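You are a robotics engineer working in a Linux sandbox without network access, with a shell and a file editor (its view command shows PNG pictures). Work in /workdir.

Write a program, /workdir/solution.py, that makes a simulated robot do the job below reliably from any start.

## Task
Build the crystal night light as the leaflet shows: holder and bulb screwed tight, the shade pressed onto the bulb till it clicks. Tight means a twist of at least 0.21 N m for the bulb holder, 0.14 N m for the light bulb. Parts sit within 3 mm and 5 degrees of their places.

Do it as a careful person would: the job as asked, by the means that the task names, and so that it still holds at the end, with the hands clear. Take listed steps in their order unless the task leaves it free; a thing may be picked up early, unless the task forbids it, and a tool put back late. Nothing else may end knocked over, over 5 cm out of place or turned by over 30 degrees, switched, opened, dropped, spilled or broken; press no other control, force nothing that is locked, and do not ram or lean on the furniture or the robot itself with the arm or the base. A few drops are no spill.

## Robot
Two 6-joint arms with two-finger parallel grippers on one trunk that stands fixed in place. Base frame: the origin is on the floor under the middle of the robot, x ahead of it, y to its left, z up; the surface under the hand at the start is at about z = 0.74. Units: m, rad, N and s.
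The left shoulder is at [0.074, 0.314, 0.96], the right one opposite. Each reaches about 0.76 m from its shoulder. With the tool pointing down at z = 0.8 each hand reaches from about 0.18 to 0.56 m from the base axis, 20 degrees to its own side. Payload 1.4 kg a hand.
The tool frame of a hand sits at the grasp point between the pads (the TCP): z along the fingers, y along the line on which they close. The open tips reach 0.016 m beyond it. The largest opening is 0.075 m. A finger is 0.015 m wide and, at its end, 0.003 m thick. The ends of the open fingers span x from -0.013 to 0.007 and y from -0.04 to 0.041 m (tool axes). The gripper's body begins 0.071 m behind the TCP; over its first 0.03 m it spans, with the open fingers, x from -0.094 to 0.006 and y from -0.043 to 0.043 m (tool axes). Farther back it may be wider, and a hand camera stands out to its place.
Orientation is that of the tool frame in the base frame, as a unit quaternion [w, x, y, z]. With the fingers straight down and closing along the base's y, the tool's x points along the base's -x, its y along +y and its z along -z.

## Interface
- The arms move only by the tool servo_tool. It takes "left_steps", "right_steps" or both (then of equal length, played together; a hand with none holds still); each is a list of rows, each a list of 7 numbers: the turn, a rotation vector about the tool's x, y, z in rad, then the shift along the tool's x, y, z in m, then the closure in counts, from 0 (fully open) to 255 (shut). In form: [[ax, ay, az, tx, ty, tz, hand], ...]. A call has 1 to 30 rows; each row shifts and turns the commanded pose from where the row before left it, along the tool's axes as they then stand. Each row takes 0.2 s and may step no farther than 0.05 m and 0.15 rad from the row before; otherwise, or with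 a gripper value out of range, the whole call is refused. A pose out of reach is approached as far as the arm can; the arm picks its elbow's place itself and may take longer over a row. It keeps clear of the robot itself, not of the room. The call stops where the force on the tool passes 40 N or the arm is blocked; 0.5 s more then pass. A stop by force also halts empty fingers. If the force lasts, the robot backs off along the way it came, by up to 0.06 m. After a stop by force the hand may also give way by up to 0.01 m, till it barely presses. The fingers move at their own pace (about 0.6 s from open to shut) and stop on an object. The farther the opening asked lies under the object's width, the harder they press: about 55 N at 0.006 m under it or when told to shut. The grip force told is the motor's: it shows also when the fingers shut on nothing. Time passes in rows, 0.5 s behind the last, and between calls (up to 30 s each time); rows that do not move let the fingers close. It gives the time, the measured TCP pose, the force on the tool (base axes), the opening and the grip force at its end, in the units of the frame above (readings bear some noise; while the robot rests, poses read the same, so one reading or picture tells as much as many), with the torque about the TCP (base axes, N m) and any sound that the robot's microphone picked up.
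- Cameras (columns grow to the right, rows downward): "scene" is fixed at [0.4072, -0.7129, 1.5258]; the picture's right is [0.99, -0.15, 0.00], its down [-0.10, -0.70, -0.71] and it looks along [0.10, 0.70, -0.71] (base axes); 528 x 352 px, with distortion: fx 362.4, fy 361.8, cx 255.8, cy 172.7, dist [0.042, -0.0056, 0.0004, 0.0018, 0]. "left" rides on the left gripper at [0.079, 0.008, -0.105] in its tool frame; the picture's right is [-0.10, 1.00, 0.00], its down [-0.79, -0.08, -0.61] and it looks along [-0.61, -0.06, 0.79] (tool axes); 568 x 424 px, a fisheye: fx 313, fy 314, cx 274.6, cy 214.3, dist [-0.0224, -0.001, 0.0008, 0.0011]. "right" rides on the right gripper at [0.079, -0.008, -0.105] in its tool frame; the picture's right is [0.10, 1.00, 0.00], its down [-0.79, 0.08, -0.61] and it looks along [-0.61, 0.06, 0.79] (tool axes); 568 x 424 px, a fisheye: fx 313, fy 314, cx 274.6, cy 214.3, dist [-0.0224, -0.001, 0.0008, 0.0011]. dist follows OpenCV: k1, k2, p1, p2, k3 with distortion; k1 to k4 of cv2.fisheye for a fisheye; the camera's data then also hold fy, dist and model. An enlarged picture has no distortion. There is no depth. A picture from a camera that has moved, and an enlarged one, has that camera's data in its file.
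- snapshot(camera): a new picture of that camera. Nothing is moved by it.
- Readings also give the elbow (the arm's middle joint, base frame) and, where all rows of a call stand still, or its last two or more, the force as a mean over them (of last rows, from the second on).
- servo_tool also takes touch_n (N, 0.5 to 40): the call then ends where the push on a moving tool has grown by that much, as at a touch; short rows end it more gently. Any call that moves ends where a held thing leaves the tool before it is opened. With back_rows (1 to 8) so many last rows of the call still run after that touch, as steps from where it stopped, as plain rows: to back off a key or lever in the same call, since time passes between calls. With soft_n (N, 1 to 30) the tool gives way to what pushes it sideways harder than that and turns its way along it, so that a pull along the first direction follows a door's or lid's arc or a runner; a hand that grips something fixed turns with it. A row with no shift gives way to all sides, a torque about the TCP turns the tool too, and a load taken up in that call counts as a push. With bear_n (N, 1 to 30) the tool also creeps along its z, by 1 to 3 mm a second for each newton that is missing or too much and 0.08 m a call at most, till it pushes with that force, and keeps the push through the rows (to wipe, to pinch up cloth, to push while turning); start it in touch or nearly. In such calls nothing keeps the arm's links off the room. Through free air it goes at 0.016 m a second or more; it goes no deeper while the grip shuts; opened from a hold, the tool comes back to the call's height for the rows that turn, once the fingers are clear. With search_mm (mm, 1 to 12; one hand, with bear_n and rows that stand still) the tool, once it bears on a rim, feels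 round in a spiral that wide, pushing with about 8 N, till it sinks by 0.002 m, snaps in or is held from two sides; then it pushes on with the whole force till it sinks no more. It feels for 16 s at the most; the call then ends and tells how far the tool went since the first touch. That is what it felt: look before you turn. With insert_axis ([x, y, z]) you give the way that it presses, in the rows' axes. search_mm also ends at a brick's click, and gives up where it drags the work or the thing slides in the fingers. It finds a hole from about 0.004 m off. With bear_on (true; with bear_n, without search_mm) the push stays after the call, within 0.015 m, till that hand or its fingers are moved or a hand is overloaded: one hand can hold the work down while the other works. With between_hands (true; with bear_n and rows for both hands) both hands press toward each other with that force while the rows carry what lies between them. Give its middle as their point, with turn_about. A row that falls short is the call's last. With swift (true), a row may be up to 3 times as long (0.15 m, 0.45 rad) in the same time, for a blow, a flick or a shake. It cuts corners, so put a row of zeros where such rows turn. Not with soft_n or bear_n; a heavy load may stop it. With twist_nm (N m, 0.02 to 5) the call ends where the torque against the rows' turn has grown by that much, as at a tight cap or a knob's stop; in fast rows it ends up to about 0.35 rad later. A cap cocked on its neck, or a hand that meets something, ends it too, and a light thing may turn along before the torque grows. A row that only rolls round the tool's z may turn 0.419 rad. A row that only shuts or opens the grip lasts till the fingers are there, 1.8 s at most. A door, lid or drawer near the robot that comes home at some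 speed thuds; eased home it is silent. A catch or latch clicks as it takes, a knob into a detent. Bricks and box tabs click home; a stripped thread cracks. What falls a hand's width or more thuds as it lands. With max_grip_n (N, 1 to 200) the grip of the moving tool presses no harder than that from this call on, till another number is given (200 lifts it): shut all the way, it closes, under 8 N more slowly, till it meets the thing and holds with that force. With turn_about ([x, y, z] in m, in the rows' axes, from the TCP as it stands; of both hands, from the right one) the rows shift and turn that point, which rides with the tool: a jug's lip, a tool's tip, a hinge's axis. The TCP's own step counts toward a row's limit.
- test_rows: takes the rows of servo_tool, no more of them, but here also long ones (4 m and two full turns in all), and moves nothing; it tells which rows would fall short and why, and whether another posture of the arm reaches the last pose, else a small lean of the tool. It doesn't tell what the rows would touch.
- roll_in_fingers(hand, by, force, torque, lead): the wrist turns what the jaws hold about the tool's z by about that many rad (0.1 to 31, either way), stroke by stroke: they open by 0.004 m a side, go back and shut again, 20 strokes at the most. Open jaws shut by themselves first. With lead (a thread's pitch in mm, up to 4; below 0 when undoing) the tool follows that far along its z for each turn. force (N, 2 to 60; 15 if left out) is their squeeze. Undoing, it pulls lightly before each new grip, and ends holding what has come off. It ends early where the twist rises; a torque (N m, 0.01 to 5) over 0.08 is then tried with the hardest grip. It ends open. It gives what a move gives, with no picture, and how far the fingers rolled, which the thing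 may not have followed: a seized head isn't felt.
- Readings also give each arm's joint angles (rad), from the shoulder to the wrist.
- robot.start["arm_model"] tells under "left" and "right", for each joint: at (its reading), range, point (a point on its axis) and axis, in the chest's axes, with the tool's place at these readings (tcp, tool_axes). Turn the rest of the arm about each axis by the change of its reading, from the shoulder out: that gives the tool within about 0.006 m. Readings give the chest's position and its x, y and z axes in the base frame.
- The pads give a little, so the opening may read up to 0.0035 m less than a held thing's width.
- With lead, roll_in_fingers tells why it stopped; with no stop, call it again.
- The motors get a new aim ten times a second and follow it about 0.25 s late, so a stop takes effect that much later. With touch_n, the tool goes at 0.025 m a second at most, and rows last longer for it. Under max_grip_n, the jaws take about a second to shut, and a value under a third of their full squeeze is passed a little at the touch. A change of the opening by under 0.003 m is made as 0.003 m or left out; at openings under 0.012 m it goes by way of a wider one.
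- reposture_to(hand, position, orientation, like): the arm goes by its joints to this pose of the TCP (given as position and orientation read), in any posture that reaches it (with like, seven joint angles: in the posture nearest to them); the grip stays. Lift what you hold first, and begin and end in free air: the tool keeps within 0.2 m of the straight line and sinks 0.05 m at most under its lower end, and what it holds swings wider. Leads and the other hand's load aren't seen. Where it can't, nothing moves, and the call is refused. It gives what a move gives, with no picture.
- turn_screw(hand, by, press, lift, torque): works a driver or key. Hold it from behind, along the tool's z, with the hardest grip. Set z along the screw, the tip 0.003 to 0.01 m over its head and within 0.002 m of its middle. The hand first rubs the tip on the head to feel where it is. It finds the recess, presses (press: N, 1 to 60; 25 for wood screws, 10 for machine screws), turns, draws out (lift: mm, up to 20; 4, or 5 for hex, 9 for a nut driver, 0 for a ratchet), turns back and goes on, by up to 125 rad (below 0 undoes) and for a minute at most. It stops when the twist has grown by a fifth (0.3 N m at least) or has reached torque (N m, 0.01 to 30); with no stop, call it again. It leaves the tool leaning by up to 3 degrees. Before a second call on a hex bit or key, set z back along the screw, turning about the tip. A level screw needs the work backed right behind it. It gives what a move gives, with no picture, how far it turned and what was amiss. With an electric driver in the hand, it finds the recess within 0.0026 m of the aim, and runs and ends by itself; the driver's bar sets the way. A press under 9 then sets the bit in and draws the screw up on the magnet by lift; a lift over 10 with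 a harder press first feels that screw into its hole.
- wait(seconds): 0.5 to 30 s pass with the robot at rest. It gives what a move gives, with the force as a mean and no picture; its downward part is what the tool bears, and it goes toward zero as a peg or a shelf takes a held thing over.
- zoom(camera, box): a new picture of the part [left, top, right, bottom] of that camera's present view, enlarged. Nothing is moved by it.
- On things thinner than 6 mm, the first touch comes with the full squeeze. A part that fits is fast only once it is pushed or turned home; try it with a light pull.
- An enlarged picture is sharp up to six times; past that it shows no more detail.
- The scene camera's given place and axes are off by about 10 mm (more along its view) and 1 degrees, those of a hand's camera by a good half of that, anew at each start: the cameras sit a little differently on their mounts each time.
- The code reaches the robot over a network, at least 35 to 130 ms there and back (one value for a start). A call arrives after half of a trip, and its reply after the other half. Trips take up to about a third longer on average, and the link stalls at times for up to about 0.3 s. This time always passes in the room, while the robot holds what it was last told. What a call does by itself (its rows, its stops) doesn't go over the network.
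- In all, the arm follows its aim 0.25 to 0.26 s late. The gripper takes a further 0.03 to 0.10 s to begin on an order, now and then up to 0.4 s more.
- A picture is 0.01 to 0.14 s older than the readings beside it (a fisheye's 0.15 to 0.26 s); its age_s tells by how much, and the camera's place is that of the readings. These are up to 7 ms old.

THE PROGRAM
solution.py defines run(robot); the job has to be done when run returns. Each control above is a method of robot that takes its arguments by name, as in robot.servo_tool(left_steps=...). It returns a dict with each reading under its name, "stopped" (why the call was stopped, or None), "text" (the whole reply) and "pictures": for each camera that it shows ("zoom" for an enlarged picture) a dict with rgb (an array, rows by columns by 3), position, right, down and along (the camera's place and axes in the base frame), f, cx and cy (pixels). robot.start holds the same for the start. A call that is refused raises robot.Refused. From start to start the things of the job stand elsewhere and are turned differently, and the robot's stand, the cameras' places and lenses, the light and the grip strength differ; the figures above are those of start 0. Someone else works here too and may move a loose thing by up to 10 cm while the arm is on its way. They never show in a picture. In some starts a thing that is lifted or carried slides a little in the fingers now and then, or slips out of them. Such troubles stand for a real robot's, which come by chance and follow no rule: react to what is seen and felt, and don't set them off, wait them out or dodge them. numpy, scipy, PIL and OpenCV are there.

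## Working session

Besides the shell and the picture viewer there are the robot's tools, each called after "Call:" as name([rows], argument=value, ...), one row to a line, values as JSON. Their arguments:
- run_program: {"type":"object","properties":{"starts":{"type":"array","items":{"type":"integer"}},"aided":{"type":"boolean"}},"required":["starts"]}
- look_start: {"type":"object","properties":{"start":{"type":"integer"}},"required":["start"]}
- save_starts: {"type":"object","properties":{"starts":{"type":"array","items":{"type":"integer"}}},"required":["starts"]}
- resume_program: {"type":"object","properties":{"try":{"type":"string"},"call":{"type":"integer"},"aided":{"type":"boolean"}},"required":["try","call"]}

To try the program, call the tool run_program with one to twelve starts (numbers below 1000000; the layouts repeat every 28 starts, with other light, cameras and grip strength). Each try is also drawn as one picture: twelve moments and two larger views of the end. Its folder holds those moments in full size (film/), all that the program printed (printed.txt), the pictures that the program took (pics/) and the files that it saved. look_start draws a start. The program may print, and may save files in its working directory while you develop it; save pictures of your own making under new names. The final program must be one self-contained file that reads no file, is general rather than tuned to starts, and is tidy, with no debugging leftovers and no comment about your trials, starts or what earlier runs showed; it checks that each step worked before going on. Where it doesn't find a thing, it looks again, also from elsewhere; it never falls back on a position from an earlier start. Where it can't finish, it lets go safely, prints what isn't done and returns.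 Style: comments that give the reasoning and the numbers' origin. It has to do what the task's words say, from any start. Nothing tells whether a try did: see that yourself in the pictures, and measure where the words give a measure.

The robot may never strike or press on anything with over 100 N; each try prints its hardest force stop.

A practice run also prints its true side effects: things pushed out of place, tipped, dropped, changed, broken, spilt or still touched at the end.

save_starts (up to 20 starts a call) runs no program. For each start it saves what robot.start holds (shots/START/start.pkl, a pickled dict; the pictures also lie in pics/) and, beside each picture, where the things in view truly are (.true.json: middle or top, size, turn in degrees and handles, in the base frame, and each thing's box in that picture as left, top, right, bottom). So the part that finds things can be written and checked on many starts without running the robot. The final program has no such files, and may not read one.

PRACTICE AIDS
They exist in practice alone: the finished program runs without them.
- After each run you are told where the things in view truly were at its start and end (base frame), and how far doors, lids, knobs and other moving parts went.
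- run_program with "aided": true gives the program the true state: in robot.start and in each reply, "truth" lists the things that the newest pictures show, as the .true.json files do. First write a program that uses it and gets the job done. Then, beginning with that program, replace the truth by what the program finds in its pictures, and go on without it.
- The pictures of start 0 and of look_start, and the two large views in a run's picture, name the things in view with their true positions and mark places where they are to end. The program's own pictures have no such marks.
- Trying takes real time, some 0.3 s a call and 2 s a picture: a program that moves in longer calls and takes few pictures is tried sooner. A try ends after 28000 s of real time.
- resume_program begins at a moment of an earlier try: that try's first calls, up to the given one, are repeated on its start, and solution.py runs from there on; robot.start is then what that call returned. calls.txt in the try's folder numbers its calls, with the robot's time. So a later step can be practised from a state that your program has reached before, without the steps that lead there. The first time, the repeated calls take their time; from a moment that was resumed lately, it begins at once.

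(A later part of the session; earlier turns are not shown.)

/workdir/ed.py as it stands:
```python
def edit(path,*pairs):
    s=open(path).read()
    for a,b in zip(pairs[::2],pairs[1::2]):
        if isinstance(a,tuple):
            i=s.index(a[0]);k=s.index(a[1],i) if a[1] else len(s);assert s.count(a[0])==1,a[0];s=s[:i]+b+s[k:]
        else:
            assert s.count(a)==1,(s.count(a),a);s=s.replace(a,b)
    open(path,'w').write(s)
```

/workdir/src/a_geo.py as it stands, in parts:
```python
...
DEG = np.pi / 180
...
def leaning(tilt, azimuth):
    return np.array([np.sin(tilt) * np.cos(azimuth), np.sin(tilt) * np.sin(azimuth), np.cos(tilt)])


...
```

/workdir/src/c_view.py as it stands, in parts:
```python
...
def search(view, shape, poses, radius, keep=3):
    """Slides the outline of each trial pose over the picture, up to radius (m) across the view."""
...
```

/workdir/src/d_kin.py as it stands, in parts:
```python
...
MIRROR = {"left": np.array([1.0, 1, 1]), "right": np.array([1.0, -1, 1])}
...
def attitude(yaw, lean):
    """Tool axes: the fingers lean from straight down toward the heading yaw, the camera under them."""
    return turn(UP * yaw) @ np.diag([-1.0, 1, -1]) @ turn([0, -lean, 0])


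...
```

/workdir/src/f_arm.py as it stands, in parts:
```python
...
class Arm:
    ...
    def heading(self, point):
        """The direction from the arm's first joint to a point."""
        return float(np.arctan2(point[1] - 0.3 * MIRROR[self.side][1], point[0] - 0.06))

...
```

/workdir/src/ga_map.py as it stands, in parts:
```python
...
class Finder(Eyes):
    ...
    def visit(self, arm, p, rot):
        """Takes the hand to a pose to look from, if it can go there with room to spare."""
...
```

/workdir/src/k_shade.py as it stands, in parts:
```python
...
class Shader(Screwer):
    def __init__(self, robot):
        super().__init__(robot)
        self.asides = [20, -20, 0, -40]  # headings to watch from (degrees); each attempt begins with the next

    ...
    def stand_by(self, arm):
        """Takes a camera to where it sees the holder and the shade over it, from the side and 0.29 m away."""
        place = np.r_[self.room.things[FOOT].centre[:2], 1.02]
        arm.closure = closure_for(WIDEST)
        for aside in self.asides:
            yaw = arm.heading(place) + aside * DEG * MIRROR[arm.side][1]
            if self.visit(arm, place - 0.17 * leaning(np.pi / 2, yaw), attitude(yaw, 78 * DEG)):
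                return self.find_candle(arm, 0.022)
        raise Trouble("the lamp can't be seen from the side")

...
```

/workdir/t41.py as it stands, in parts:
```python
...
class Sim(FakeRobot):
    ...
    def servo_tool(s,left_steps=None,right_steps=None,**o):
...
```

```bash
cd /workdir && cp -r src old/src_ctx13a && cat > /tmp/e.py <<'EOF'
from ed import edit
edit('src/k_shade.py',
'''        """Takes a camera to where it sees the holder and the shade over it, from the side and 0.29 m away."""''',
'''        """Takes a camera to where it sees the holder and the shade over it from the side: 0.29 m away, or
        nearer where the arm can't fold up so far."""''',
'''        for aside in self.asides:
            yaw = arm.heading(place) + aside * DEG * MIRROR[arm.side][1]
            if self.visit(arm, place - 0.17 * leaning(np.pi / 2, yaw), attitude(yaw, 78 * DEG)):''',
'''        for away, aside in product((0.17, 0.14, 0.12), self.asides):
            yaw = arm.heading(place) + aside * DEG * MIRROR[arm.side][1]
            if self.visit(arm, place - away * leaning(np.pi / 2, yaw), attitude(yaw, 78 * DEG)):''',
'[20, -20, 0, -40]','[20, -20, 0, -40, -30]')
EOF
PYTHONPATH=. python3 /tmp/e.py; sed -n 111,165p runs/044_start153/log.txt | cut -c1-170; cat src/g_eyes.py
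```

```text
229 ##### STEP 3 call 203 cpu 42
237 #73 s bead 0.94/1.00 inspect [ 4.4  0.8 -0.3] 0.6002 2.784
237   margin 0.4932 [0.94, 0.94] 0.6002
237 === grasp brass bead left  1.615 (40, np.int64(4)) 40
237    TRUTH s bead [536 308 754] t0 y-95;
241 #74 s bead 0.27/0.71 measure [-9.3 10.1 12.8] 4.136
241 TROUBLE the brass bead is not where it was
241 LOCATE brass bead
244 #75 s bead 0.89/1.00 new [531.  307.9 750.9] 0.2765 0.8174 0.8735 0.56
244    TRUTH s bead [536 308 754] t0 y-95;
249 #78 s bead 0.95/1.00 inspect [-2.3 -0.6 -1.7] 1.344 1.078
249   margin 0.4952 [0.95, 0.94] 1.344
249 === grasp brass bead left  1.682 (40, np.int64(4)) 40
249    TRUTH s bead [536 308 754] t0 y-95;
254 #79 s bead 0.33/1.00 measure [-11.    0.2  15.2] 17.18
254 TROUBLE the brass bead is not where it was
260 LOCATE brass bead
262 #80 s bead 0.85/1.00 new [532.7 307.1 750.5] 0.2961 0.4742 0.8824 0.56
262    TRUTH s bead [536 308 754] t0 y-95;
267 #83 s bead 0.95/1.00 inspect [-2.3  0.2 -0.6] 1.19 1.481
267   margin 0.4951 [0.95, 0.94] 1.19
267 === grasp brass bead left  1.686 (30, np.int64(4)) 30
267    TRUTH s bead [536 308 754] t0 y-95;
271 #84 s bead 0.12/1.00 measure [-3.1 10.3 17.5] 10.64
271 TROUBLE the brass bead is not where it was
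271 LOCATE brass bead
274 #85 s bead 0.87/1.00 new [531.6 307.  749.7] 0.1498 -0.3203 0.8729 0.56
274    TRUTH s bead [536 308 754] t0 y-95;
279 #88 s bead 0.95/1.00 inspect [-1.1  0.6  1.2] 1.036 1.124
279   margin 0.4956 [0.95, 0.94] 1.036
279 === grasp brass bead left  1.745 (40, np.int64(4)) 40
279    TRUTH s bead [536 308 754] t0 y-95;
284 #89 s bead 0.94/0.82 measure [13.8  1.9  1.3] 0.1648
286 #90 s bead 0.96/1.00 measure [-3.8 -0.5 -2.5] 0.6869
288 #91 s bead 0.96/1.00 measure [1.7 0.3 0.7] 0.4732
289 at grasp 0.768 1 [ 0.4 -0.1 -0.7]
291 gripped 0.0231 14.4
292 #92 s bead 0.90/0.88 hold [0.9 0.1 0.1] 0.4658 [ 2.9  0.1 11.7] 40.47 -0.08143
292 way 0.4354 -30 0.002
297 #93 s bead 0.93/0.88 hold [ 0.1  0.  -0.1] 0.05315 [ 3.   0.1 11.6] 40.44 -0.04145
297   thread 0.003722 0.6887
297 #94 rod 0.88/1.00 rod [-6.3  0.5  0.6] [0.5 0.5]
301   step 0.012 0.5695 1 [ 0.1  0.7 12.8]
301 #95 s bead 0.94/0.88 hold [ 0.1 -0.  -0.1] 0.0336 [ 3.   0.1 11.5] 40.47 -0.02832
301   thread -0.112 0.492
301 #96 rod 0.89/1.00 rod [ 0.2 -0.3  0.2] [0.5 0.5]
305   step 0.009 0.5609 3 [-0.2  0.   7.6]
307   down [-0.2  0.5  0. ]
307    TRUTH t foot [291  69 838] t0 y3; s bead [290  69 931] t1 y-128;
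307 #97 s bead 0.93/0.88 hold [-0.1  0.   0.2] 0.1937 [ 2.9  0.1 11.7] 40.3 -0.116
312   pivot 15 [ 4.7 -1.9  1.6] 0.0233
314   seat [ 5.7 -3.   7.1] 0.0231
317    TRUTH t foot [291  69 838] t0 y3; s bead [291  68 824] t0 y-125;
317 #98 s bead 0.84/0.92 on lamp [ 5.9 -2.1 -1. ]
317 ##### STEP 4 call 288 cpu 62
# ----------------------------------------------------------------------------------------------
# Close looks: at the fingertips, at a thing whose place is about known, at what the hand holds
# ----------------------------------------------------------------------------------------------
class Eyes:
    def __init__(self, robot):
        self.robot, self.room = robot, Room()
        self.left, self.right = Arm(robot, "left", self.room), Arm(robot, "right", self.room)
        self.left.other, self.right.other = self.right, self.left
        self.lamp = [FOOT]  # what has been put together so far
        # Where the left camera saw the rod's tip when a part last went on.  So far over the table
        # the calibrated arm reads heights between 1 mm too low and 7 mm too high.
        self.rod_tip = (TABLE + ROD_TOP + 0.003) * UP

    def say(self, *words):
        pass

    def show(self, view, fits, *words, quiet=False):
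        pass

    def truth(self, *shapes):
        pass

    def shift_lamp(self, point):
        """Notes that the lamp's axis runs through that point."""
        for shape in self.lamp:
            thing = self.room.things[shape]
            thing.centre = np.r_[point[:2], thing.centre[2]]

    def find_fingertips(self, arm):
        """Tells the calibration in which directions the camera sees the ends of its own fingers."""
        found = []
        for sign in (-1, 1):
            corner = Fingertip.CORNER + [0, sign * arm.opening / 2, 0]
            p, rot = arm.pose()
            view = arm.zoom(p + rot @ (corner - [0.005, 0, 0.008]), 0.032)
            (p, rot), view.tool = view.tool, None
            fit = self.match(view, Fingertip(rot, sign), p + rot @ corner, [UP], 0.022, 1e-4)
            self.show(view, [fit], "tip", rot.T @ (fit.centre - p - rot @ corner) * 1000)
            if fit.score < 0.8:
                return
            found.append((corner, unit(fit.centre - view.eye) @ view.axes))
        arm.cal.tips += found

    def placed(self):
        """The things whose places are known, those in a hand included."""
        things = {shape: thing for shape, thing in self.room.things.items() if thing.score > 0}
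        for arm in (self.left, self.right):
            if arm.held:
                (p, rot), shape = arm.pose(), arm.held.thing.shape
                things[shape] = Thing(shape, p + rot @ arm.held.centre, rot @ arm.held.axis)
        return things

    def close_up(self, arm, shape, centre, doubt):
        """An enlarged picture of a part, which knows the things that may hide some of it."""
        view = arm.zoom(centre, 1.1 * shape.size + doubt)
        own = {ROD: [FOOT], SHAFT: [FOOT], CANDLE: [FOOT, SLEEVE, HOLDER, BULB]}.get(shape, [shape])
        sight = np.linspace(view.eye, centre, 30)
        view.screens = [t for s, t in self.placed().items() if s not in own and t.distance(sight).min() < shape.size]
        return view

    def match(self, view, shape, centre, axes, doubt, lean=0.15):
        """The best fit of a part that lies within doubt (m) of centre with one of those axes."""
        d = centre - view.eye
        steps = int(doubt / norm(d) / 0.05 + 0.5)
        poses = [(centre + d * 0.05 * k, a) for k in sorted(range(-steps, steps + 1), key=abs) for a in axes]
        # A coarse start may slip onto a neighbouring line, so the believed pose is tried as it is, too.
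        starts = [(f, 0.0012) for f in search(view, shape, poses, doubt)] + [(Fit(shape, centre, axes[0]), 0.0005)]
        return max((refine(view, f, max(doubt / 2, 0.002), lean, first) for f, first in starts), key=lambda f: f.support)

    def measure(self, arm, thing, doubt=0.008, least=0.5):
        """Looks closely at a thing that stands about where it is believed to, and takes the new pose."""
        shape = thing.shape
        view = self.close_up(arm, shape, thing.centre, doubt)
        tilt_known = shape in self.lamp or shape in BALLS  # a ball's axis doesn't show from the side
        fit = self.match(view, shape, thing.centre, [thing.axis], doubt, 0.03 if tilt_known else 0.15)
        if fit.score < 0.65 and not tilt_known:  # it may lie otherwise than it seemed
            axes = [swing(UP, thing.axis) @ a for a in tilted(range(6, 31, 6), 6)]
            fit = max(fit, self.match(view, shape, thing.centre, axes, max(doubt, 0.01)), key=lambda f: f.support)
        self.show(view, [fit], "measure", (fit.centre - thing.centre) * 1000, angle(fit.axis, thing.axis) / DEG)
        if fit.score < least or fit.shown < 0.35:
            raise Lost(FOOT if shape in self.lamp else shape)
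        thing.centre = fit.centre
        if shape in self.lamp:
            self.shift_lamp(fit.centre)
        elif not tilt_known:
            thing.axis = fit.axis
        return fit

    def find_rod(self, arm, tip, doubt):
        """The place of the rod's tip."""
        view = self.close_up(arm, ROD, tip - 0.014 * UP, doubt)
        fit = self.match(view, ROD, tip, [UP], doubt, 0.02)
        height = self.rod_tip[2]
        for _ in range(2):
            # The shaft fits at any height, so the rod's end alone has to tell that.  Each millimetre
            # from the height that it last had costs a hundredth of the score.
            starts = [np.r_[fit.centre[:2], height + dz] for dz in np.linspace(-0.0075, 0.0075, 11)]
            fit = max((refine(view, Fit(ROD_END, start, UP), 0.003, 0.02, 0.0006) for start in starts),
                      key=lambda f: f.score - 10 * abs(f.centre[2] - height))
            # A highlight may pass for its edge and make it seem farther off, but the thread's pitch tells better.
            ratio, clearness = thread_scale(view, fit.centre)
            if clearness < 0.25:  # the thread shows with 0.3 to 0.8, and other shading with up to 0.2
                ratio = 1.0
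            there, sight = view.eye + ratio * (fit.centre - view.eye), unit(flat(fit.centre - view.eye))
            starts = [fit.centre] + [there + aside * cross(UP, sight) for aside in (-0.0005, 0, 0.0005)]
            fit = max((refine(view, Fit(ROD, start, UP), 0.001, 0.02, 0.0004) for start in starts),
                      key=lambda f: f.score - 40 * clearness * abs((f.centre - there) @ sight))
            self.say("  thread", (fit.centre - there) @ sight * 1000, clearness)
            if abs(ratio - 1) < 0.03:
                break
        self.show(view, [fit], "rod", (fit.centre - tip) * 1000, fit.axis[:2] / DEG)
        if fit.score < 0.55:
            raise Lost(FOOT)
        self.shift_lamp(fit.centre)
        return fit.centre

    def check_hold(self, arm, doubt=0.005):
        """Measures how the part sits in the fingers; gives how far it has shifted there."""
        hold, (p, rot) = arm.held, arm.pose()
        shape = hold.thing.shape
        view = arm.zoom(p + rot @ hold.centre, 1.1 * shape.reach + doubt)
        p, rot = view.tool

        def look(swings, wide):
            """It can slide between the pads and swing about the line through them, by those degrees."""
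            place = GRIPS[shape].place
            axes = [rot @ pivoted(hold, a * DEG).axis for a in swings]
            return [self.match(view, shape, p + rot @ (hold.centre + place * hold.axis) - place * a, [a], wide, 0.04) for a in axes]

        # Mostly it sits as before, so another pose has to have a fifth more support.
        fit = look([0], doubt)[0]
        for least, swings, wide in ((0.9, (-8, -4, 4, 8), doubt), (0.62, range(-40, 41, 5), 0.012)):
            if fit.score < least:
                other = max(look(swings, wide), key=lambda f: f.support)
                fit = other if other.support > fit.support + 0.2 * abs(fit.support) else fit
        centre, axis = rot.T @ (fit.centre - p), rot.T @ fit.axis
        self.show(view, [fit], "hold", (centre - hold.centre) * 1000, angle(axis, hold.axis) / DEG, centre * 1000, lean_of(axis) / DEG, axis[1] / DEG)
        if fit.score < 0.4:
            raise Trouble("the %s is not seen in the fingers" % shape.name)
        shift, hold.centre = norm(centre - hold.centre), centre
        if shape not in BALLS or angle(axis, hold.axis) > 6 * DEG:  # a ball's axis shows only roughly
            hold.axis = axis
        return shift
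```

```bash
cd /workdir && cat src/h_hands.py
```

```text
# ----------------------------------------------------------------------------------------------
# Taking things and putting them down
# ----------------------------------------------------------------------------------------------
ANY_LEAN = np.array([-130, 131]) * DEG
# Where on the pads (x, z) the part may sit, from the safest place to the corner of the fingers.
SEATS = np.array([(-2, 0, 4), (-1, 0, 8), (0, 0, 10), (0.8, 0, 11.5), (1.4, 0, 12.5), (2, 0, 13.4)]) * 1e-3


class Grasp:
    def __init__(self, p, rot, hold, cost=0.0, seat=0, cramped=False):
        self.p, self.rot, self.hold, self.cost, self.cramped = p, rot, hold, cost, cramped
        self.kind = (round(lean_of(hold.axis) / DEG), seat)  # grasps of one kind hold the part alike


class Hands(Finder):
    def __init__(self, robot):
        super().__init__(robot)
        self.tried = {}

    def grasps(self, arm, thing, leans):
        """The ways to take a thing at such leans that are in reach and clear of the rest, cheapest first."""
        shape, grip = thing.shape, GRIPS[thing.shape]
        ends = [thing.axis, -thing.axis] if grip.either_end else [thing.axis]
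        yaws = np.array([turn(UP * a) for a in np.arange(0, 360, 10) * DEG])
        local = (yaws[:, None] @ np.array([attitude(0, a) for a in np.arange(*leans, 5 * DEG)])).reshape(-1, 3, 3)
        rot = np.concatenate([np.c_[np.array(across(a)).T, a] @ local for a in ends])
        axis = np.repeat(ends, len(local), 0)
        keep = (rot[:, 2, 2] < 0.05) & (np.abs(rot[:, 2, 1]) < 0.3) & (joint_room(arm.cal.joints(thing.centre, rot)) > -0.1)
        i, k = np.repeat(np.flatnonzero(keep), len(SEATS)), np.tile(np.arange(len(SEATS)), keep.sum())
        rot, axis = rot[i], axis[i]
        p = thing.centre + axis * grip.place - np.einsum("nij,nj->ni", rot, SEATS[k])
        q = arm.cal.joints(p, rot)
        room = np.minimum(joint_room(q), joint_room(arm.cal.joints(p + 0.045 * UP, rot)))
        rot, axis, p, q, room, k = (a[room > 0.08] for a in (rot, axis, p, q, room, k))
        if not len(q):
            return []
        centres, radii = arm.spheres(q, grip.opening, load=False)
        tips = np.r_[TIPS, np.zeros(len(radii) - len(TIPS), bool)]
        floor = self.room.floor_distance_at(thing, centres) - radii
        others = self.room.distance(centres, [shape]) - radii
        itself = (thing.distance(centres) - radii).min(1)
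        low, near, far = floor[:, tips].min(1), others[:, tips].min(1), np.minimum(floor, others)[:, ~tips].min(1)
        # Where there is no better way, the hand may brush what lies around.
        lack = np.max([2 * over_by(0.0008, low), over_by(0.001, near), over_by(0.004, far), 2 * over_by(0.001, itself)], 0)
        cost = (0.25 * k + 300 * over_by(0.0025, low) + 400 * over_by(0.006, near) + 100 * over_by(0.02, far) + 2000 * lack
                + 4 * over_by(0.4, room) + 4 * np.abs(rot[:, 2, 1]) + 0.3 * np.abs(q[:, 5]))
        for failed in self.tried.get(shape, []):  # a grasp that has not worked is not tried again soon
            cost += 1.5 * (np.linalg.norm(rot - failed, axis=(1, 2)) < 0.5)
        return [Grasp(p[n], rot[n], Hold(thing, rot[n].T @ (thing.centre - p[n]), rot[n].T @ axis[n]), cost[n], k[n], lack[n] > 0.001)
                for n in np.argsort(cost) if lack[n] < 0.005]

    def take(self, arm, grasp):
        """Goes over the thing, looks at it on the way down, grips it and lifts it.

        It stops short and gives False if the robot won't go down there, or if the thing, seen from near,
        is turned otherwise than planned.
        """
        thing, rot, seat = grasp.hold.thing, grasp.rot, grasp.hold.centre
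        grip, planned = GRIPS[thing.shape], thing.axis
        sign = np.sign(planned @ rot @ grasp.hold.axis)
        self.tried.setdefault(thing.shape, []).append(rot)
        arm.closure = closure_for(grip.opening)
        arm.travel(arm.reach(grasp.p + 0.045 * UP, rot), rest=2)
        if not arm.allows([arm.reach(grasp.p, rot)]):
            return False
        for height, doubt, least in ((0.016, 0.012, 0.5), (0.004, 0.004, 0.4)):
            self.measure(arm, thing, doubt, least)
            if angle(thing.axis, planned) > 10 * DEG:
                self.tried[thing.shape].pop()
                return False
            arm.line(thing.centre - rot @ seat + height * UP, rot, 0.012)
        self.measure(arm, thing, 0.003, 0.4)
        n = arm.nudges
        self.say("at grasp", arm.settle(thing.centre - rot @ seat, rot, seat, 0.0012, 0.0009, 0.035), arm.nudges - n, (arm.pose()[0] - thing.centre + rot @ seat) * 1000)
        arm.grip(0, grip.force)
        self.say("gripped", arm.opening, arm.reply[arm.side + "_grasp_force"])
        if abs(arm.opening - grip.width + 0.001) > 0.0035:
            raise Trouble("the %s is not squarely between the fingers" % thing.shape.name)
        p, rot = arm.pose()
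        arm.held = Hold(thing, rot.T @ (thing.centre - p) * [1, 0, 1], unit(rot.T @ thing.axis * sign * [1, 0, 1]))
        arm.back_off(0.04 * UP)
        self.check_hold(arm)
        self.tried[thing.shape].pop()
        return True

    def let_go(self, arm):
        arm.grip(GRIPS[arm.unload().shape].opening)

    def free_spots(self, arm, thing):
        """Level places with room round them, those that suit the arm and lie near the thing first."""
        x, y = np.meshgrid(np.arange(max(0.26, self.room.front + 0.07), 0.56, 0.02), np.arange(-0.46, 0.46, 0.02))
        spots = np.c_[x.ravel(), y.ravel(), [TABLE + 0.012] * x.size]
        edges = np.min([np.abs(b.outside(spots)) for b in self.room.boards], 0)
        space = self.room.distance(spots, [thing.shape]) - thing.shape.reach
        cost = (10 * np.abs(arm.span(spots) - 0.37) + 60 * over_by(0.05, space) + 10 * over_by(0.12, np.abs(spots[:, 1]))
                + 2 * np.linalg.norm(flat(thing.centre - spots), axis=1))
        found = []
        for n in np.argsort(cost):
            if edges[n] > thing.shape.reach + 0.005 and space[n] > 0.02 and all(norm(spots[n] - s) > 0.06 for s in found):
                found.append(spots[n])
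        return [np.r_[s[:2], self.room.level(s)] for s in found[:5]]

    def rests(self, user, thing, tilt):
        """Ways for a thing to rest at free spots: standing if it can, or else lying at that tilt with
        its top as near to the robot's side as the wrist may allow."""
        shape = thing.shape
        ways = [(0.0, 0)] * (shape is not BULB) + [(tilt, a) for a in (180, 130, -130, 95, -95, 60, -60, 0) if tilt > 0.3]
        spots = self.free_spots(user, thing)
        for tilt, azimuth in ways:
            for spot in spots:
                axis = leaning(tilt, user.heading(spot) + azimuth * DEG)
                yield Thing(shape, spot + shape.depth(axis) * UP, axis)

    def lying_tilt(self, thing):
        """A ball rests at any tilt; a thing that is upside down can only be laid on its side at first."""
        return GRIPS[thing.shape].lying or min(angle(thing.axis, UP), np.pi / 2)

    def best_grasp(self, arm, thing, fitness):
        """The cheapest grasp, counting what the fitness function makes of its hold; None if there is none."""
        grasps = self.grasps(arm, thing, GRIPS[thing.shape].leans)
        holds = {grasp.kind[0]: grasp.hold for grasp in reversed(grasps)}
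        # The hold will come out a few degrees off the plan, and should still do then.
        extra = {lean: fitness(hold) + 2 * sum(np.isinf(fitness(pivoted(hold, by * DEG))) for by in (-4, 4))
                 for lean, hold in holds.items()}
        for grasp in grasps:  # a ball's bore is known well enough only once the ball stands on its flat
            grasp.cost += extra[grasp.kind[0]] + 5 * (thing.shape in BALLS and thing.axis[2] < 0.99)
        return min((g for g in grasps if np.isfinite(g.cost)), key=lambda g: g.cost, default=None)

    def plan_shift(self, user, thing, fitness):
        """An arm, its grasp and its way to put the thing down, so that the user arm can then take it
        for the lamp, with the cost of the worst of the three grasps; failing that, any shift."""
        best = (np.inf, None, None, None)
        for arm in (user, user.other):
            picks = {g.kind: g for g in reversed(self.grasps(arm, thing, ANY_LEAN))}
            for there in self.rests(user, thing, self.lying_tilt(thing)) if picks else ():
                pairs = [(picks[g.kind], g) for g in self.grasps(arm, there, ANY_LEAN) if g.kind in picks]
                if pairs:
                    pick, drop = min(pairs, key=lambda pair: pair[0].cost + pair[1].cost)
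                    then = self.best_grasp(user, there, fitness)
                    cost = max(pick.cost, drop.cost, then.cost if then else 20) + 0.5 * (arm is not user)
                    best = min(best, (cost, arm, pick, drop), key=lambda plan: plan[0])
                    if cost < max(2.5, pick.cost + 0.6):
                        return best
        return best

    def put_down(self, arm, there, rot):
        """Sets the thing in the hand down at that place, with the tool turned about like rot."""
        hold, shape = arm.held, there.shape
        axis, hand = there.axis * np.sign(there.axis @ rot @ hold.axis), hand_spheres(GRIPS[shape].opening)
        level = self.room.level(there.centre)

        def over(height):
            """The pose in which the thing, or else the hand, is that far over the surface."""
            now = swing(rot @ hold.axis, axis) @ rot if angle(rot @ hold.axis, axis) < 0.2 else rot
            depth = max(shape.depth(now @ hold.axis), np.max(hand[:, 3] - (hand[:, :3] - hold.centre) @ now[2]) + 0.001)
            return np.r_[there.centre[:2], level + depth + height] - now @ hold.centre, now

        arm.travel(arm.reach(*over(0.03)), rest=2)
        try:
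            self.check_hold(arm)
        except Trouble:
            pass  # the fingers still feel it, and it has to go down all the same
        arm.line(*over(0.006), 0.012)
        arm.settle(*over(0.0), hold.centre, 0.004, 0.001, 0.03, 4)
        self.let_go(arm)
        arm.back_off(0.045 * UP)

    def set_aside(self, arm):
        """Puts down whatever the hand holds at a free spot, as nearly at rest as the hold allows."""
        hold, shape, options = arm.held, arm.held.thing.shape, []
        self.say("SET ASIDE", shape.name)
        arm.other.park()
        for spot, aside, lean in product(self.free_spots(arm, hold.thing), range(-120, 121, 30), range(-40, 71, 5)):
            rot = attitude(arm.heading(spot) + aside * DEG, lean * DEG)
            axis = rot @ hold.axis
            there = Thing(shape, spot + shape.depth(axis) * UP, axis)
            q = arm.cal.joints(there.centre - rot @ hold.centre + np.outer([0, 0.045], UP), rot)
            if joint_room(q).min() > 0.12:
                tilt = np.arccos(abs(axis[2])) if GRIPS[shape].either_end else angle(axis, UP)
                # It should stand, or else lie, and the hand should not have to let it fall for want of room.
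                fall = over_by(0.001, arm.clearance(q[0], GRIPS[shape].opening, load=False))
                cost = 4 * min(tilt + (shape is BULB), abs(tilt - (GRIPS[shape].lying or np.pi / 2)) + 0.3) + 300 * fall
                options.append((cost + 4 * over_by(0.35, joint_room(q).min()) + 0.1 * abs(aside * DEG), there, rot))
        if not options:
            raise Trouble("there is no place to put the %s down" % shape.name)
        self.put_down(arm, *min(options, key=lambda option: option[0])[1:])

    def examine(self, user, shape):
        """Finds out just how a loose part lies, with the camera that gets nearest to it."""
        if not self.knows(shape):
            self.locate(shape)
        centre = self.room.things[shape].centre
        arm = user.other if user.span(centre) > max(0.68, user.other.span(centre)) else user
        self.look_round(arm, centre)
        (self.inspect_ball if shape in BALLS else self.inspect)(arm, self.room.things[shape])

    def plan_fetch(self, user, thing, fitness, keen):
        """The next move toward getting a part into that hand: an arm, its grasp and, unless that is the
        hold wanted, how to put down again what it takes.  If keen, a poor grasp is bettered by a shift."""
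        pick = self.best_grasp(user, thing, fitness)
        plan = (pick.cost if pick else np.inf, user, pick, None)
        if not pick or keen and pick.cost > 3.5:
            shift = self.plan_shift(user, thing, fitness)
            plan = shift if shift[0] + 1 < plan[0] else plan
        if not plan[2] and thing.shape in BALLS:  # a ball can be brought nearer without regard to its bore
            thing.axis = UP
            plan = self.plan_shift(user, thing, fitness)
        loose = [self.room.things[s] for s in self.neighbours(thing.centre) if s not in (thing.shape, FOOT)]
        for other in sorted(loose, key=lambda t: t.distance(thing.centre)):
            if (not plan[2] or keen and plan[2].cramped) and other.distance(thing.centre) < thing.shape.reach + 0.03:
                self.examine(user, other.shape)  # it may be in the way
                shift = self.plan_shift(user, self.room.things[other.shape], lambda hold: 0.0)
                plan = shift if shift[0] + 2 < plan[0] else plan
        if not plan[2]:
            raise Trouble("there is no way to take the %s" % thing.shape.name)
        self.say("=== grasp", plan[2].hold.thing.shape.name, plan[1].side, "shift" if plan[3] else "", plan[0], plan[2].kind, angle(plan[2].rot[:, 2], -UP) / DEG)
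        return plan[1:]

    def fetch(self, user, shape, fitness):
        """Gets a part into that hand, in a hold for which the fitness function gives a finite cost."""
        for arm in (user, user.other):
            if arm.held and not (arm is user and arm.held.thing.shape is shape and np.isfinite(fitness(arm.held))):
                self.set_aside(arm)
        shifts, examined = 0, False
        for _ in range(8):
            if user.held:
                return
            if not examined:
                self.examine(user, shape)
            arm, pick, drop = self.plan_fetch(user, self.room.things[shape], fitness, shifts < 2)
            self.truth(shape)
            arm.other.park()
            examined = True
            if self.take(arm, pick) and drop:
                self.put_down(arm, drop.hold.thing, drop.rot)
                shifts, examined = shifts + 1, False
        if not user.held:
            raise Trouble("the %s could not be taken" % shape.name)
```

```bash
cd /workdir && for d in runs/044_start{113,141,142,152}; do echo "== $d"; grep -h -B4 -A4 "TROUBLE" $d/log.txt | cut -c1-150; done; sed -n 408,425p runs/044_start153/log.txt | cut -c1-170
```

```text
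== runs/044_start113
400   margin 0.3241 [0.77, 0.77] 91.91
400 === grasp candle sleeve left shift 0.9841 (-80, np.int64(1)) 11.92
400    TRUTH sleeve [614 254 751] t90 y-99;
408 #120 sleeve 0.32/1.00 measure [ 1.7 -8.9  5.4] 43.4
408 TROUBLE the candle sleeve is not where it was
408 LOCATE candle sleeve
411 #121 sleeve 0.87/1.00 new [577.4 266.8 703.3] 86.02 -56.46 0.6971 0.56
413 #123 sleeve 0.88/0.76 new [622.3 254.7 748.9] 91.73 -2.118 0.7638 0.56
413    TRUTH sleeve [614 254 751] t90 y-99;
--
525 #153 sleeve 0.88/0.96 measure [ 0.  -0.  -0.2] 1.385
528   step 0.9374
532   on [0.8 1.8 5.8]
532    TRUTH t foot [ 391 -111  838] t0 y144; holder [ 392 -110  953] t1 y-123;
534 TROUBLE the bulb holder has not gone onto its thread
534 set_on 85.27 64.57 -5.426
535 #154 holder 0.89/0.96 hold [ 0.   0.  -0.2] 0.3759 [1.3 0.1 3.4] 85.64 0.4682
535 #155 sleeve 0.87/1.00 measure [-0.1  0.   0.2] 0.2232
539   step 0.2353
== runs/044_start141
374 #113 p dish 0.72/0.95 measure [-0.1 -1.1  0.1] 0.2018
384 at grasp 1.306 8 [-0.8 -0.2 -1.2]
386 gripped 0.0212 16
  STOP stopped in row 5 (left hand): the held thing left the tool; the commanded pose is now the measured one
388 TROUBLE the drip dish is not where it was
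393 LOCATE drip dish
395 #114 p dish 0.79/1.00 new [496.5 325.3 760.9] 0.3533 5.867 0.9466 0.56
395    TRUTH p dish [493 323 759] t0 y-2;
399 #117 p dish 0.79/1.00 inspect [-2.6  1.8 -0.1] 1.088 0.8182
--
447   margin 0.3557 [0.81, 0.81] 92.17
447 === grasp candle sleeve left shift 0.9863 (-80, np.int64(1)) 12.17
447    TRUTH sleeve [614 254 751] t90 y-99;
455 #131 sleeve 0.47/1.00 measure [  7.2 -13.7  -2.1] 39.75
455 TROUBLE the candle sleeve is not where it was
455 LOCATE candle sleeve
459 #132 sleeve 0.86/1.00 new [585.  265.6 712.1] 85.49 -44.37 0.7716 0.56
461 #135 sleeve 0.00/0.00 comb [627.5 283.5 766. ]
461 #136 sleeve 0.00/0.00 comb [598.4 270.5 754.8]
== runs/044_start142
182 gripped 0.0442 12.8
183 #63 l ball 0.89/0.95 hold [1.2 0.1 0.2] 0.6491 [-1.1  0.1  3.8] 39.8 -0.5522
183 way 0.1904 0 0.002
  STOP stopped in row 6 (left hand): the held thing left the tool; the commanded pose is now the measured one
187 TROUBLE the large crystal ball is not where it was
187 LOCATE large crystal ball
189 #64 l ball 0.67/1.00 new [543.8  34.2 761.8] 5.243 -3.949 0.7956 0.56
189    TRUTH l ball [538  36 763] t79 y-111;
191 #66 l ball 0.34/1.00 new [546.8 239.1 726.9] 4.94 -38.85 0.5551 0.7027
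--
484 #129 p dish 0.74/0.88 hold [1.3 0.1 0.2] 0.4209 [ 2.5  0.1 13.3] 34.93 0.04199
484 way 0.2034 0 0.002
  STOP stopped in row 6 (left hand): the held thing left the tool; the commanded pose is now the measured one
  HEARD thud
489 TROUBLE the drip dish is not where it was
489 LOCATE drip dish
491 #130 p dish 0.80/1.00 new [389.1 128.5 752.7] 0.7447 2.057 0.9388 0.56
491    TRUTH p dish [387 131 751] t0 y-24;
495 #133 p dish 0.82/1.00 inspect [-1.9  1.4  0.5] 0.8929 0.2298
== runs/044_start152
184   margin 0.3689 0
184 === grasp large crystal ball left  0.1277 (40, np.int64(0)) 40
184    TRUTH l ball [429 247 769] t0 y-98;
187 #67 l ball 0.15/1.00 measure [ -1.7 -13.8   8.8] 3.642
187 TROUBLE the large crystal ball is not where it was
187 LOCATE large crystal ball
191 #68 l ball 0.44/1.00 new [472.3 326.1 786.7] 8.675 21.58 0.5416 0.6575
191 #69 l ball 0.71/1.00 new [480.8 330.7 768.6] 1.558 -0.145 0.7048 0.56
191    TRUTH l ball [480 329 769] t0 y-95;
895    TRUTH t foot [282  61 838] t0 y-24; t bulb [282  61 986] t0 y-143;
  STOP ['right hand out of reach, approached as far as the arm can:row 17 (row 17: the arm would meet the other arm; short by 0.001 m and 0.14 rad)']
905   stroke False 0.22 113.3 [ 4.4 -0.6 -6. ] 0.0397 0.07 0 0.01 None
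905    TRUTH t foot [282  61 838] t0 y-24; t bulb [282  61 985] t0 y108;
  STOP ['right hand out of reach, approached as far as the arm can:row 17 (row 17: the arm would meet the other arm; short by 0.001 m and 0.14 rad)']
915   stroke False 0.22 113.9 [ 5.6 -0.1 -4.9] 0.0399 0.07 0 0 None
915    TRUTH t foot [281  60 838] t0 y-25; t bulb [280  61 985] t0 y-3;
  STOP stopped in row 5 (right hand): the held thing left the tool; the commanded pose is now the measured one
924   stroke False 0.22 24.61 [-5.1 29.8  0.2] 0.0172 -0.02 0 -0.03 None
924    TRUTH t foot [281  60 838] t0 y-24; t bulb [281  60 984] t0 y5;
929 TROUBLE the night light foot is not where it was
940 LOCATE night light foot
954 #193 t foot 0.80/0.60 comb [274.5  56.6 740.9]
954 #194 t foot 0.77/0.60 new [275.1  56.5 741.3] 2.039 1.273 0.796 0.6
954    TRUTH t foot [282  60 838] t0 y-24;
958 #195 p dish 0.54/0.76 measure [15.5  3.7  0.6] 0.8708
963 #196 p dish 0.80/0.70 measure [ 0.2 -3.  -2.3] 0.6743
970 steady 0.9083 -42.09
```

```bash
cd /workdir && sed -n 385,407p runs/044_start153/log.txt | cut -c1-170; cat t71.py; python3 t71.py 044_start153 884 930 1 | cut -c1-220; grep -l "would meet" runs/04[2-4]*/log.txt
```

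```text
839 #183 holder 0.81/1.00 measure [-0.  -0.5  0. ] 2.836
841   step 0.8671
845   on [ 0.2 -0.7  2.5]
845    TRUTH t foot [281  65 838] t0 y-20; t bulb [281  66 989] t0 y157;
845 #184 t bulb 0.75/1.00 hold [-0.3  0.3  0.3] 1.787 [ 6.3  1.1 19.6] 43.35 -4.546
849   turned [ 1.7 -5.2 -3. ]
851    TRUTH t foot [280  63 838] t0 y-21; t bulb [280  63 988] t0 y91;
851 #185 t bulb 0.83/0.87 on lamp [ 0.3 -6.7 -3.1]
862 #186 p dish 0.71/0.70 measure [15.5  4.5  1.9] 0.3842
863 #187 p dish 0.83/0.70 measure [ 0.9 -1.3  0.4] 0.4437
866 steady 0.6805 -42.47
867 steadied 0.0651
867    TRUTH t foot [282  61 838] t0 y-24; p dish [282  62 874] t0 y-72;
867 screw 30 130
872 #188 t bulb 0.85/0.96 measure [-12.2  -3.2   4.6] 2.379
874 #189 holder 0.85/0.88 measure [-2.4  2.8 -0.9] 2.521
874 #190 t bulb 0.77/0.90 measure [-0.3 -3.4 -2.2] 2.019
874   gap 8.671
  STOP ['right hand out of reach, approached as far as the arm can:row 18 (row 18: the arm would meet the other arm; short by 0.002 m and 0.14 rad)']
884   stroke False 0.22 119.7 [-2.3 -1.7 -3.2] 0.0395 0.08 0 -0.03 None
884    TRUTH t foot [282  61 838] t0 y-24; t bulb [282  61 987] t0 y-33;
  STOP ['right hand out of reach, approached as far as the arm can:row 17 (row 17: the arm would meet the other arm; short by 0.001 m and 0.14 rad)']
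895   stroke False 0.22 112.6 [ 0.5 -1.6 -5. ] 0.0399 0.09 0 0 None
from dev import *
import sys
run=sys.argv[1];j=offline(run+'/state%s'%sys.argv[4]);np.set_printoptions(precision=1,suppress=True,linewidth=200)
for m in pickle.load(open('runs/%s/moves.pkl'%run,'rb')):
    if float(sys.argv[2])<=m['t']<=float(sys.argv[3]):
        a=getattr(j,m['side']);p,R=a.cal.tool(m['q']);pc,Rc=a.cal.tool(m['c'])
        print('%.1f'%m['t'],m['side'][0],m['n'],'p',p*1000,'c-p',(pc-p)*1000,'z',R[:,2]/DEG,'F',np.array(m['F']),m['held'])
888.2 r 16 p [ 278.4   56.2 1007.3] c-p [ 1.7 -2.4 -3.7] z [-13.8  24.3 -50. ] F [-3.1 -2.  -1. ] False
894.7 r 17 p [ 273.4   55.3 1002.5] c-p [0. 0. 0.] z [ 28.5   2.5 -49.6] F [-1.1 -3.8 -1.9] False
898.9 r 15 p [ 277.2   58.7 1005.7] c-p [ 2.9 -4.9 -2.1] z [-13.8  25.  -49.7] F [-2.8 -1.8 -2. ] False
904.9 r 17 p [ 276.8   56.  1001.4] c-p [0. 0. 0.] z [ 29.7   2.9 -48.9] F [ 0.5 -3.   0.1] False
909.2 r 15 p [ 271.9   61.1 1005.8] c-p [ 8.3 -7.3 -2.2] z [-15.5  24.9 -49.2] F [-2.6 -2.5 -2.3] False
915.4 r 17 p [ 278.2   56.5 1002.6] c-p [0. 0. 0.] z [ 29.1   2.7 -49.3] F [ 0.9 -3.7 -1.2] False
920.0 r 15 p [ 266.4   63.4 1005.3] c-p [13.8 -9.6 -1.7] z [-16.3  25.3 -48.7] F [-2.3 -1.6 -1.4] False
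923.9 r 17 p [ 271.4   81.1 1007.3] c-p [0. 0. 0.] z [ -2.4  32.8 -46.9] F [1.1 0.7 1.2] False
926.4 r 9 p [ 272.8   82.7 1008.1] c-p [-1.4 -1.6 -0.7] z [ -2.   33.1 -46.7] F [-0.3 -0.1 -0.4] False
927.6 r 0 p [ 272.4   82.2 1007.8] c-p [-1.1 -1.1 -0.5] z [ -2.1  33.  -46.8] F [ 0.8 -0.4  1.6] False
929.0 r 2 p [ 270.8   79.4 1036.3] c-p [ 1.1  2.5 -3.4] z [ -2.4  32.5 -47.1] F [-2.  -2.3 -2.7] False
runs/042_start113/log.txt
runs/042_start125/log.txt
runs/042_start128/log.txt
runs/044_start153/log.txt
```

```bash
cd /workdir && grep -h -A1 "would meet\|out of reach" runs/04[1-4]*/log.txt | cut -c1-190 | head -70; grep -c "out of reach" runs/04[1-4]*/log.txt | grep -v ":0"
```

```text
  STOP ["left hand out of reach, approached as far as the arm can:row 1 (row 1: the arm can't take that pose from this posture; short by 0.0 m and 0.087 rad)"]
276    TRUTH t foot [317  30 838] t0 y33; l ball [474 -16 763] t56 y-7;
--
  STOP ["left hand out of reach, approached as far as the arm can:row 1 (row 1: the arm would meet the robot's body; short by 0.003 m and 0.0 rad)"]
124 at grasp 5.699 5 [-6.5  1.4  3.3]
--
  STOP ["left hand out of reach, approached as far as the arm can:row 2 (row 2: the arm would meet the robot's body; short by 0.004 m and 0.017 rad)"]
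132 at grasp 2.532 5 [ 2.7 -1.2  1.1]
--
  STOP ['right hand out of reach, approached as far as the arm can:row 18 (row 18: the arm would meet the other arm; short by 0.001 m and 0.105 rad)']
830   stroke False 0.22 121.5 [-1.9 -0.3 -0.8] 0.0407 0.04 0 -0.01 None
--
  STOP ['right hand out of reach, approached as far as the arm can:row 17 (row 17: the arm would meet the other arm; short by 0.001 m and 0.07 rad)']
841   stroke False 0.22 116.9 [ 2.2 -1.  -9.1] 0.0403 0.08 0 -0.01 None
--
  STOP ['right hand out of reach, approached as far as the arm can:row 17 (row 17: the arm would meet the other arm; short by 0.001 m and 0.087 rad)']
852   stroke False 0.22 117.1 [ 4.5  0.1 -4.9] 0.0396 0.04 0 0 None
--
  STOP ['right hand out of reach, approached as far as the arm can:row 17 (row 17: the arm would meet the other arm; short by 0.001 m and 0.122 rad)']
862   stroke False 0.22 115.7 [ 6.5 -0.1 -5.6] 0.0392 0.07 0 -0.02 None
--
  STOP ['right hand out of reach, approached as far as the arm can:row 17 (row 17: the arm would meet the other arm; short by 0.001 m and 0.14 rad)']
873   stroke False 0.22 112.6 [ 5.4  0.9 -3.7] 0.0359 0.07 0 -0.03 None
--
  STOP ['right hand out of reach, approached as far as the arm can:row 18 (row 18: the arm would meet the other arm; short by 0.001 m and 0.07 rad)']
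933   stroke False 0.22 124.3 [-1.3 -0.5 -2.1] 0.04 0.08 0 0.03 None
--
  STOP ['right hand out of reach, approached as far as the arm can:row 17 (row 17: the arm would meet the other arm; short by 0.0 m and 0.07 rad)']
943   stroke False 0.22 117.2 [ 1.3 -0.4 -7.4] 0.04 0.06 0 0 None
--
  STOP ['right hand out of reach, approached as far as the arm can:row 17 (row 17: the arm would meet the other arm; short by 0.001 m and 0.087 rad)']
953   stroke False 0.22 116.3 [ 3.  -0.5 -6. ] 0.0407 0.04 0 -0.03 None
--
  STOP ["right hand out of reach, approached as far as the arm can:row 4 (row 4: the arm would meet the robot's body; short by 0.012 m and 0.017 rad)"]
440 TROUBLE the arm was stopped on its way
  STOP ["right hand out of reach, approached as far as the arm can:row 4 (row 4: the arm would meet the robot's body; short by 0.022 m and 0.035 rad)"]
443 TROUBLE the arm was stopped on its way
  STOP ["right hand out of reach, approached as far as the arm can:row 4 (row 4: the arm would meet the robot's body; short by 0.014 m and 0.017 rad)"]
447 TROUBLE the arm was stopped on its way
  STOP ["right hand out of reach, approached as far as the arm can:row 4 (row 4: the arm would meet the robot's body; short by 0.016 m and 0.017 rad)"]
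450 TROUBLE the arm was stopped on its way
  STOP ["right hand out of reach, approached as far as the arm can:row 4 (row 4: the arm would meet the robot's body; short by 0.016 m and 0.017 rad)"]
454 TROUBLE the arm was stopped on its way
  STOP ["right hand out of reach, approached as far as the arm can:row 4 (row 4: the arm would meet the robot's body; short by 0.016 m and 0.017 rad)"]
457 TROUBLE the arm was stopped on its way
  STOP ["right hand out of reach, approached as far as the arm can:row 4 (row 4: the arm would meet the robot's body; short by 0.017 m and 0.017 rad)"]
461 TROUBLE the arm was stopped on its way
--
923 TROUBLE out of reach
931 #172 candle 0.83/1.00 candle [-0.1  0.3 -0.2]
--
984 TROUBLE out of reach
992 #180 candle 0.79/1.00 candle [-0.5  1.4 -0.6]
--
  STOP ['right hand out of reach, approached as far as the arm can:row 17 (row 17: the arm would meet the other arm; short by 0.0 m and 0.052 rad)']
564   stroke False 0.22 117.5 [-4.6 -1.1 -3. ] 0.0296 0.07 0 0 None
--
  STOP ['right hand out of reach, approached as far as the arm can:row 18 (row 18: the arm would meet the other arm; short by 0.001 m and 0.14 rad)']
584   stroke False 0.22 118.8 [-2.5 -1.3 -2.5] 0.0294 0.05 0 -0.01 None
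--
  STOP ['right hand out of reach, approached as far as the arm can:row 16 (row 16: the arm would meet the other arm; short by 0.001 m and 0.122 rad)']
595   stroke False 0.22 106.6 [-0.6 -0.7 -4.5] 0.0296 0.06 0 -0.01 None
--
  STOP ['right hand out of reach, approached as far as the arm can:row 16 (row 16: the arm would meet the other arm; short by 0.001 m and 0.14 rad)']
606   stroke False 0.22 104.3 [ 1.   0.7 -6.7] 0.0298 0.07 0 -0.02 None
--
  STOP ['right hand out of reach, approached as far as the arm can:row 15 (row 15: the arm would meet the other arm; short by 0.001 m and 0.087 rad)']
618   stroke False 0.22 99.84 [ 1.5  1.2 -5.9] 0.0296 0.07 0 0.01 None
--
  STOP ['right hand out of reach, approached as far as the arm can:row 15 (row 15: the arm would meet the other arm; short by 0.001 m and 0.122 rad)']
runs/041_start117/log.txt:1
runs/041_start118/log.txt:1
runs/042_start113/log.txt:1
runs/042_start125/log.txt:8
runs/042_start128/log.txt:7
runs/042_start130/log.txt:1
runs/042_start131/log.txt:1
runs/044_start153/log.txt:17
```

```bash
cd /workdir && grep -h "^[0-9]* screw " runs/04[34]*/log.txt | awk '{print $3,$4}' | sort | uniq -c; cat src/d_kin.py | head -110
```

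```text
     31 25 130
      9 30 130
      1 35 130
# ----------------------------------------------------------------------------------------------
# Kinematics.  The figures are the left arm's model from robot.start["arm_model"], turned back to
# zero readings; the right arm is its mirror image.
# ----------------------------------------------------------------------------------------------
JOINT_POINTS = np.array([[0.06, 0.3, 0.9191], [0.08, 0.3, 0.96], [0.08, 0.3, 1.224],
                         [0.02, 0.3, 1.469], [-0.0195, 0.3, 1.543], [0.02, 0.2648, 1.543]])
JOINT_AXES = np.array([[0, 0, -1.0], [0, 1, 0], [0, 1, 0], [0, 1, 0], [-1, 0, 0], [0, 1, 0]])
TCP_AT_ZERO = np.array([0.064, 0.1338, 1.543])
TOOL_AT_ZERO = np.array([[1.0, 0, 0], [0, 0, -1], [0, 1, 0]])
JOINT_LOW = np.array([-2.583, -1.536, 0.035, -1.536, 0.035, -2.059])
JOINT_HIGH = np.array([3.019, 2.059, 3.054, 1.536, 3.107, 2.059])
MIRROR = {"left": np.array([1.0, 1, 1]), "right": np.array([1.0, -1, 1])}
SKEW = np.array([np.cross(np.eye(3), a) for a in JOINT_AXES])


def forward(q, side):
    """TCP, tool axes and joint points for one set of joint angles or for many."""
    q = np.asarray(q, float)
    rot = np.broadcast_to(np.eye(3), q.shape[:-1] + (3, 3))
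    shift = np.zeros(q.shape[:-1] + (3,))
    points = []
    for i, (at, k) in enumerate(zip(JOINT_POINTS, SKEW)):
        points.append(rot @ at + shift)
        t = q[..., i, None, None]
        rot = rot @ (np.eye(3) + np.sin(t) * k + (1 - np.cos(t)) * (k @ k))
        shift = points[-1] - rot @ at
    m = MIRROR[side]
    return (rot @ TCP_AT_ZERO + shift) * m, rot @ TOOL_AT_ZERO * np.outer(m, m), np.stack(points, -2) * m


def inverse(p, rot, side, straightest=0.96):
    """Joint angles with the elbow up, for one pose or for many; NaN where the cosine of the elbow's
    bend would exceed straightest, since a nearly straight arm can't be steered finely."""
    m = MIRROR[side]
    p, rot = np.asarray(p) * m, rot * np.outer(m, m)
    wrist = p - 0.044 * rot[..., 0] - 0.1662 * rot[..., 2] - [0.06, 0.3, 0.96]
    base = np.arctan2(wrist[..., 1], wrist[..., 0])
    c, s = np.cos(base)[..., None], np.sin(base)[..., None]
    out, side_way, up = c * rot[..., 0, :] + s * rot[..., 1, :], c * rot[..., 1, :] - s * rot[..., 0, :], rot[..., 2, :]
    bend = np.arctan2(out[..., 2], up[..., 2]) % (2 * np.pi)
    x = np.hypot(wrist[..., 0], wrist[..., 1]) - 0.074 * np.sin(bend) - 0.02
    z = wrist[..., 2] - 0.074 * np.cos(bend)
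    upper, fore = 0.264, np.hypot(0.06, 0.245)
    cos_elbow = (x * x + z * z - upper ** 2 - fore ** 2) / (2 * upper * fore)
    elbow = np.where(np.abs(cos_elbow) < straightest, np.arccos(np.clip(cos_elbow, -1, 1)), np.nan)
    q2 = np.arctan2(x, z) - np.arctan2(fore * np.sin(elbow), upper + fore * cos_elbow)
    q3 = elbow + np.arctan2(0.06, 0.245)
    level = np.cos(bend)[..., None] * out - np.sin(bend)[..., None] * up
    return np.stack([-base, q2, q3, bend - q2 - q3, np.arccos(np.clip(-side_way[..., 2], -1, 1)),
                     np.arctan2(level[..., 1], level[..., 0])], -1)


def jacobian(q, side):
    """How the TCP shifts and the tool turns with each joint."""
    p, rot, _ = forward(q, side)
    ps, rots, _ = forward(q + 1e-5 * np.eye(6), side)
    return np.c_[ps - p, rotvec(rots @ rot.T)].T / 1e-5


def joint_room(q):
    """Distance to the nearest joint stop (rad); negative where a pose is out of reach."""
    return np.nan_to_num(np.minimum(q - JOINT_LOW, JOINT_HIGH - q).min(-1), nan=-1.0)


def attitude(yaw, lean):
    """Tool axes: the fingers lean from straight down toward the heading yaw, the camera under them."""
    return turn(UP * yaw) @ np.diag([-1.0, 1, -1]) @ turn([0, -lean, 0])


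def friction_lag(q):
    """How far each joint trails its command (rad).  The lag grows with the weight on the joint."""
    tcp, rot, points = forward(q, "left")
    out = np.stack([np.cos(q[..., 0]), -np.sin(q[..., 0]), 0 * q[..., 0]], -1)
    hand = tcp - rot @ [0.044, 0, 0.1]
    shoulder = np.abs(np.sum((0.5 * hand + 0.5 * points[..., 2, :] - points[..., 1, :]) * out, -1))
    wrist = np.abs(np.sum((hand - points[..., 3, :]) * out, -1))
    one = np.ones_like(wrist)
    return np.stack([0.008 * one, 0.005 + 0.06 * shoulder, 0.016 * one, 0.010 + 0.16 * wrist,
                     0.013 * one, 0.012 * one], -1)


# Measured with the hand's camera against small steps of each joint (rad): half the play between
# a reading and its link, and how far a joint that breaks loose may miss its aim.
PLAY = np.array([3.2, 1.2, 1.0, 1.2, 1.5, 1.0]) * 1e-3
JUMP = np.array([1.2, 3, 4, 4, 4, 2]) * 1e-3
# A joint pulls toward its command like a spring (N m/rad); one that trails by 0.24 rad counts as blocked.
STIFFNESS = np.array([80.0, 80, 80, 10, 10, 10])
MOST_LEAD = 0.225


# ----------------------------------------------------------------------------------------------
# Calibration.  The readings come from the motors, so each arm is modelled with an offset at each
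# joint, a shift of its base and an error in its camera's mount (15 numbers).  They are fitted to
# everything the camera has seen: things that stand still, the table's level and the fingertips.
# ----------------------------------------------------------------------------------------------
class Mark:
    """Stands for a thing as long as it stays in one place, whose height is known within doubt (m)."""

    def __init__(self, height, doubt):
        self.height, self.doubt = height, doubt


class Calibration:
    # Expected sizes of the errors, from the robot's description: 2 to 6 degrees and some
    # millimetres at the fingertips; 6 mm and 0.6 degrees at the camera.
    SPREAD = np.r_[np.array([1.0, 2, 2, 3.5, 3, 3]) * DEG, [0.008] * 3, [0.007] * 3, [0.7 * DEG] * 3]
    MIDDLE = np.array([0, 0.1, 1.9, 1.14, 1.57, 0])

    def __init__(self, side, mount_place, mount_axes):
        self.side, self.mount_place, self.mount_axes = side, mount_place, mount_axes
```

```bash
cd /workdir && cp solution.py old/solution_044.py && cat > solution.py <<'EOF'
import re, numpy as np
np.set_printoptions(precision=1,suppress=True,linewidth=200)
def run(robot):
    def go(side,step,n,rest=2):
        r=robot.servo_tool(**{side+'_steps':[list(step)+[0]]*n+[[0]*7]*rest})
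        return r
    def P(r): return np.r_[r['left_position'],r['right_position']]*1000
    go('right',[0,0,0,0,0.04,0],8)   # toward the middle
    r=go('left',[0,0,0,0,0,0.02],2);r=go('left',[0,0,0,0,0,-0.02],2);print('start',P(r))
    for k in range(5):
        go('left',[0,0,0,0,0,0.02],2)
        r=go('right',[0,0,0,0.02,0,0],14)   # toward the robot
        key=[x for x in r if 'out of reach' in x];txt=r[key[0]] if key else None
        if k==0: print(r['text'][:700])
        row=int(re.search(r'row (\d+)',txt).group(1));short=float(re.search(r'short by ([\d.]+) m',txt).group(1))
        print(' cut',txt,P(r),r['stopped'])
        go('right',[0,0,0,-(row*0.02-short)/8,0,0],8)
        r=go('left',[0,0,0,0,0,-0.02],2);print('back',P(r))
EOF
```

```text
(no output)
```

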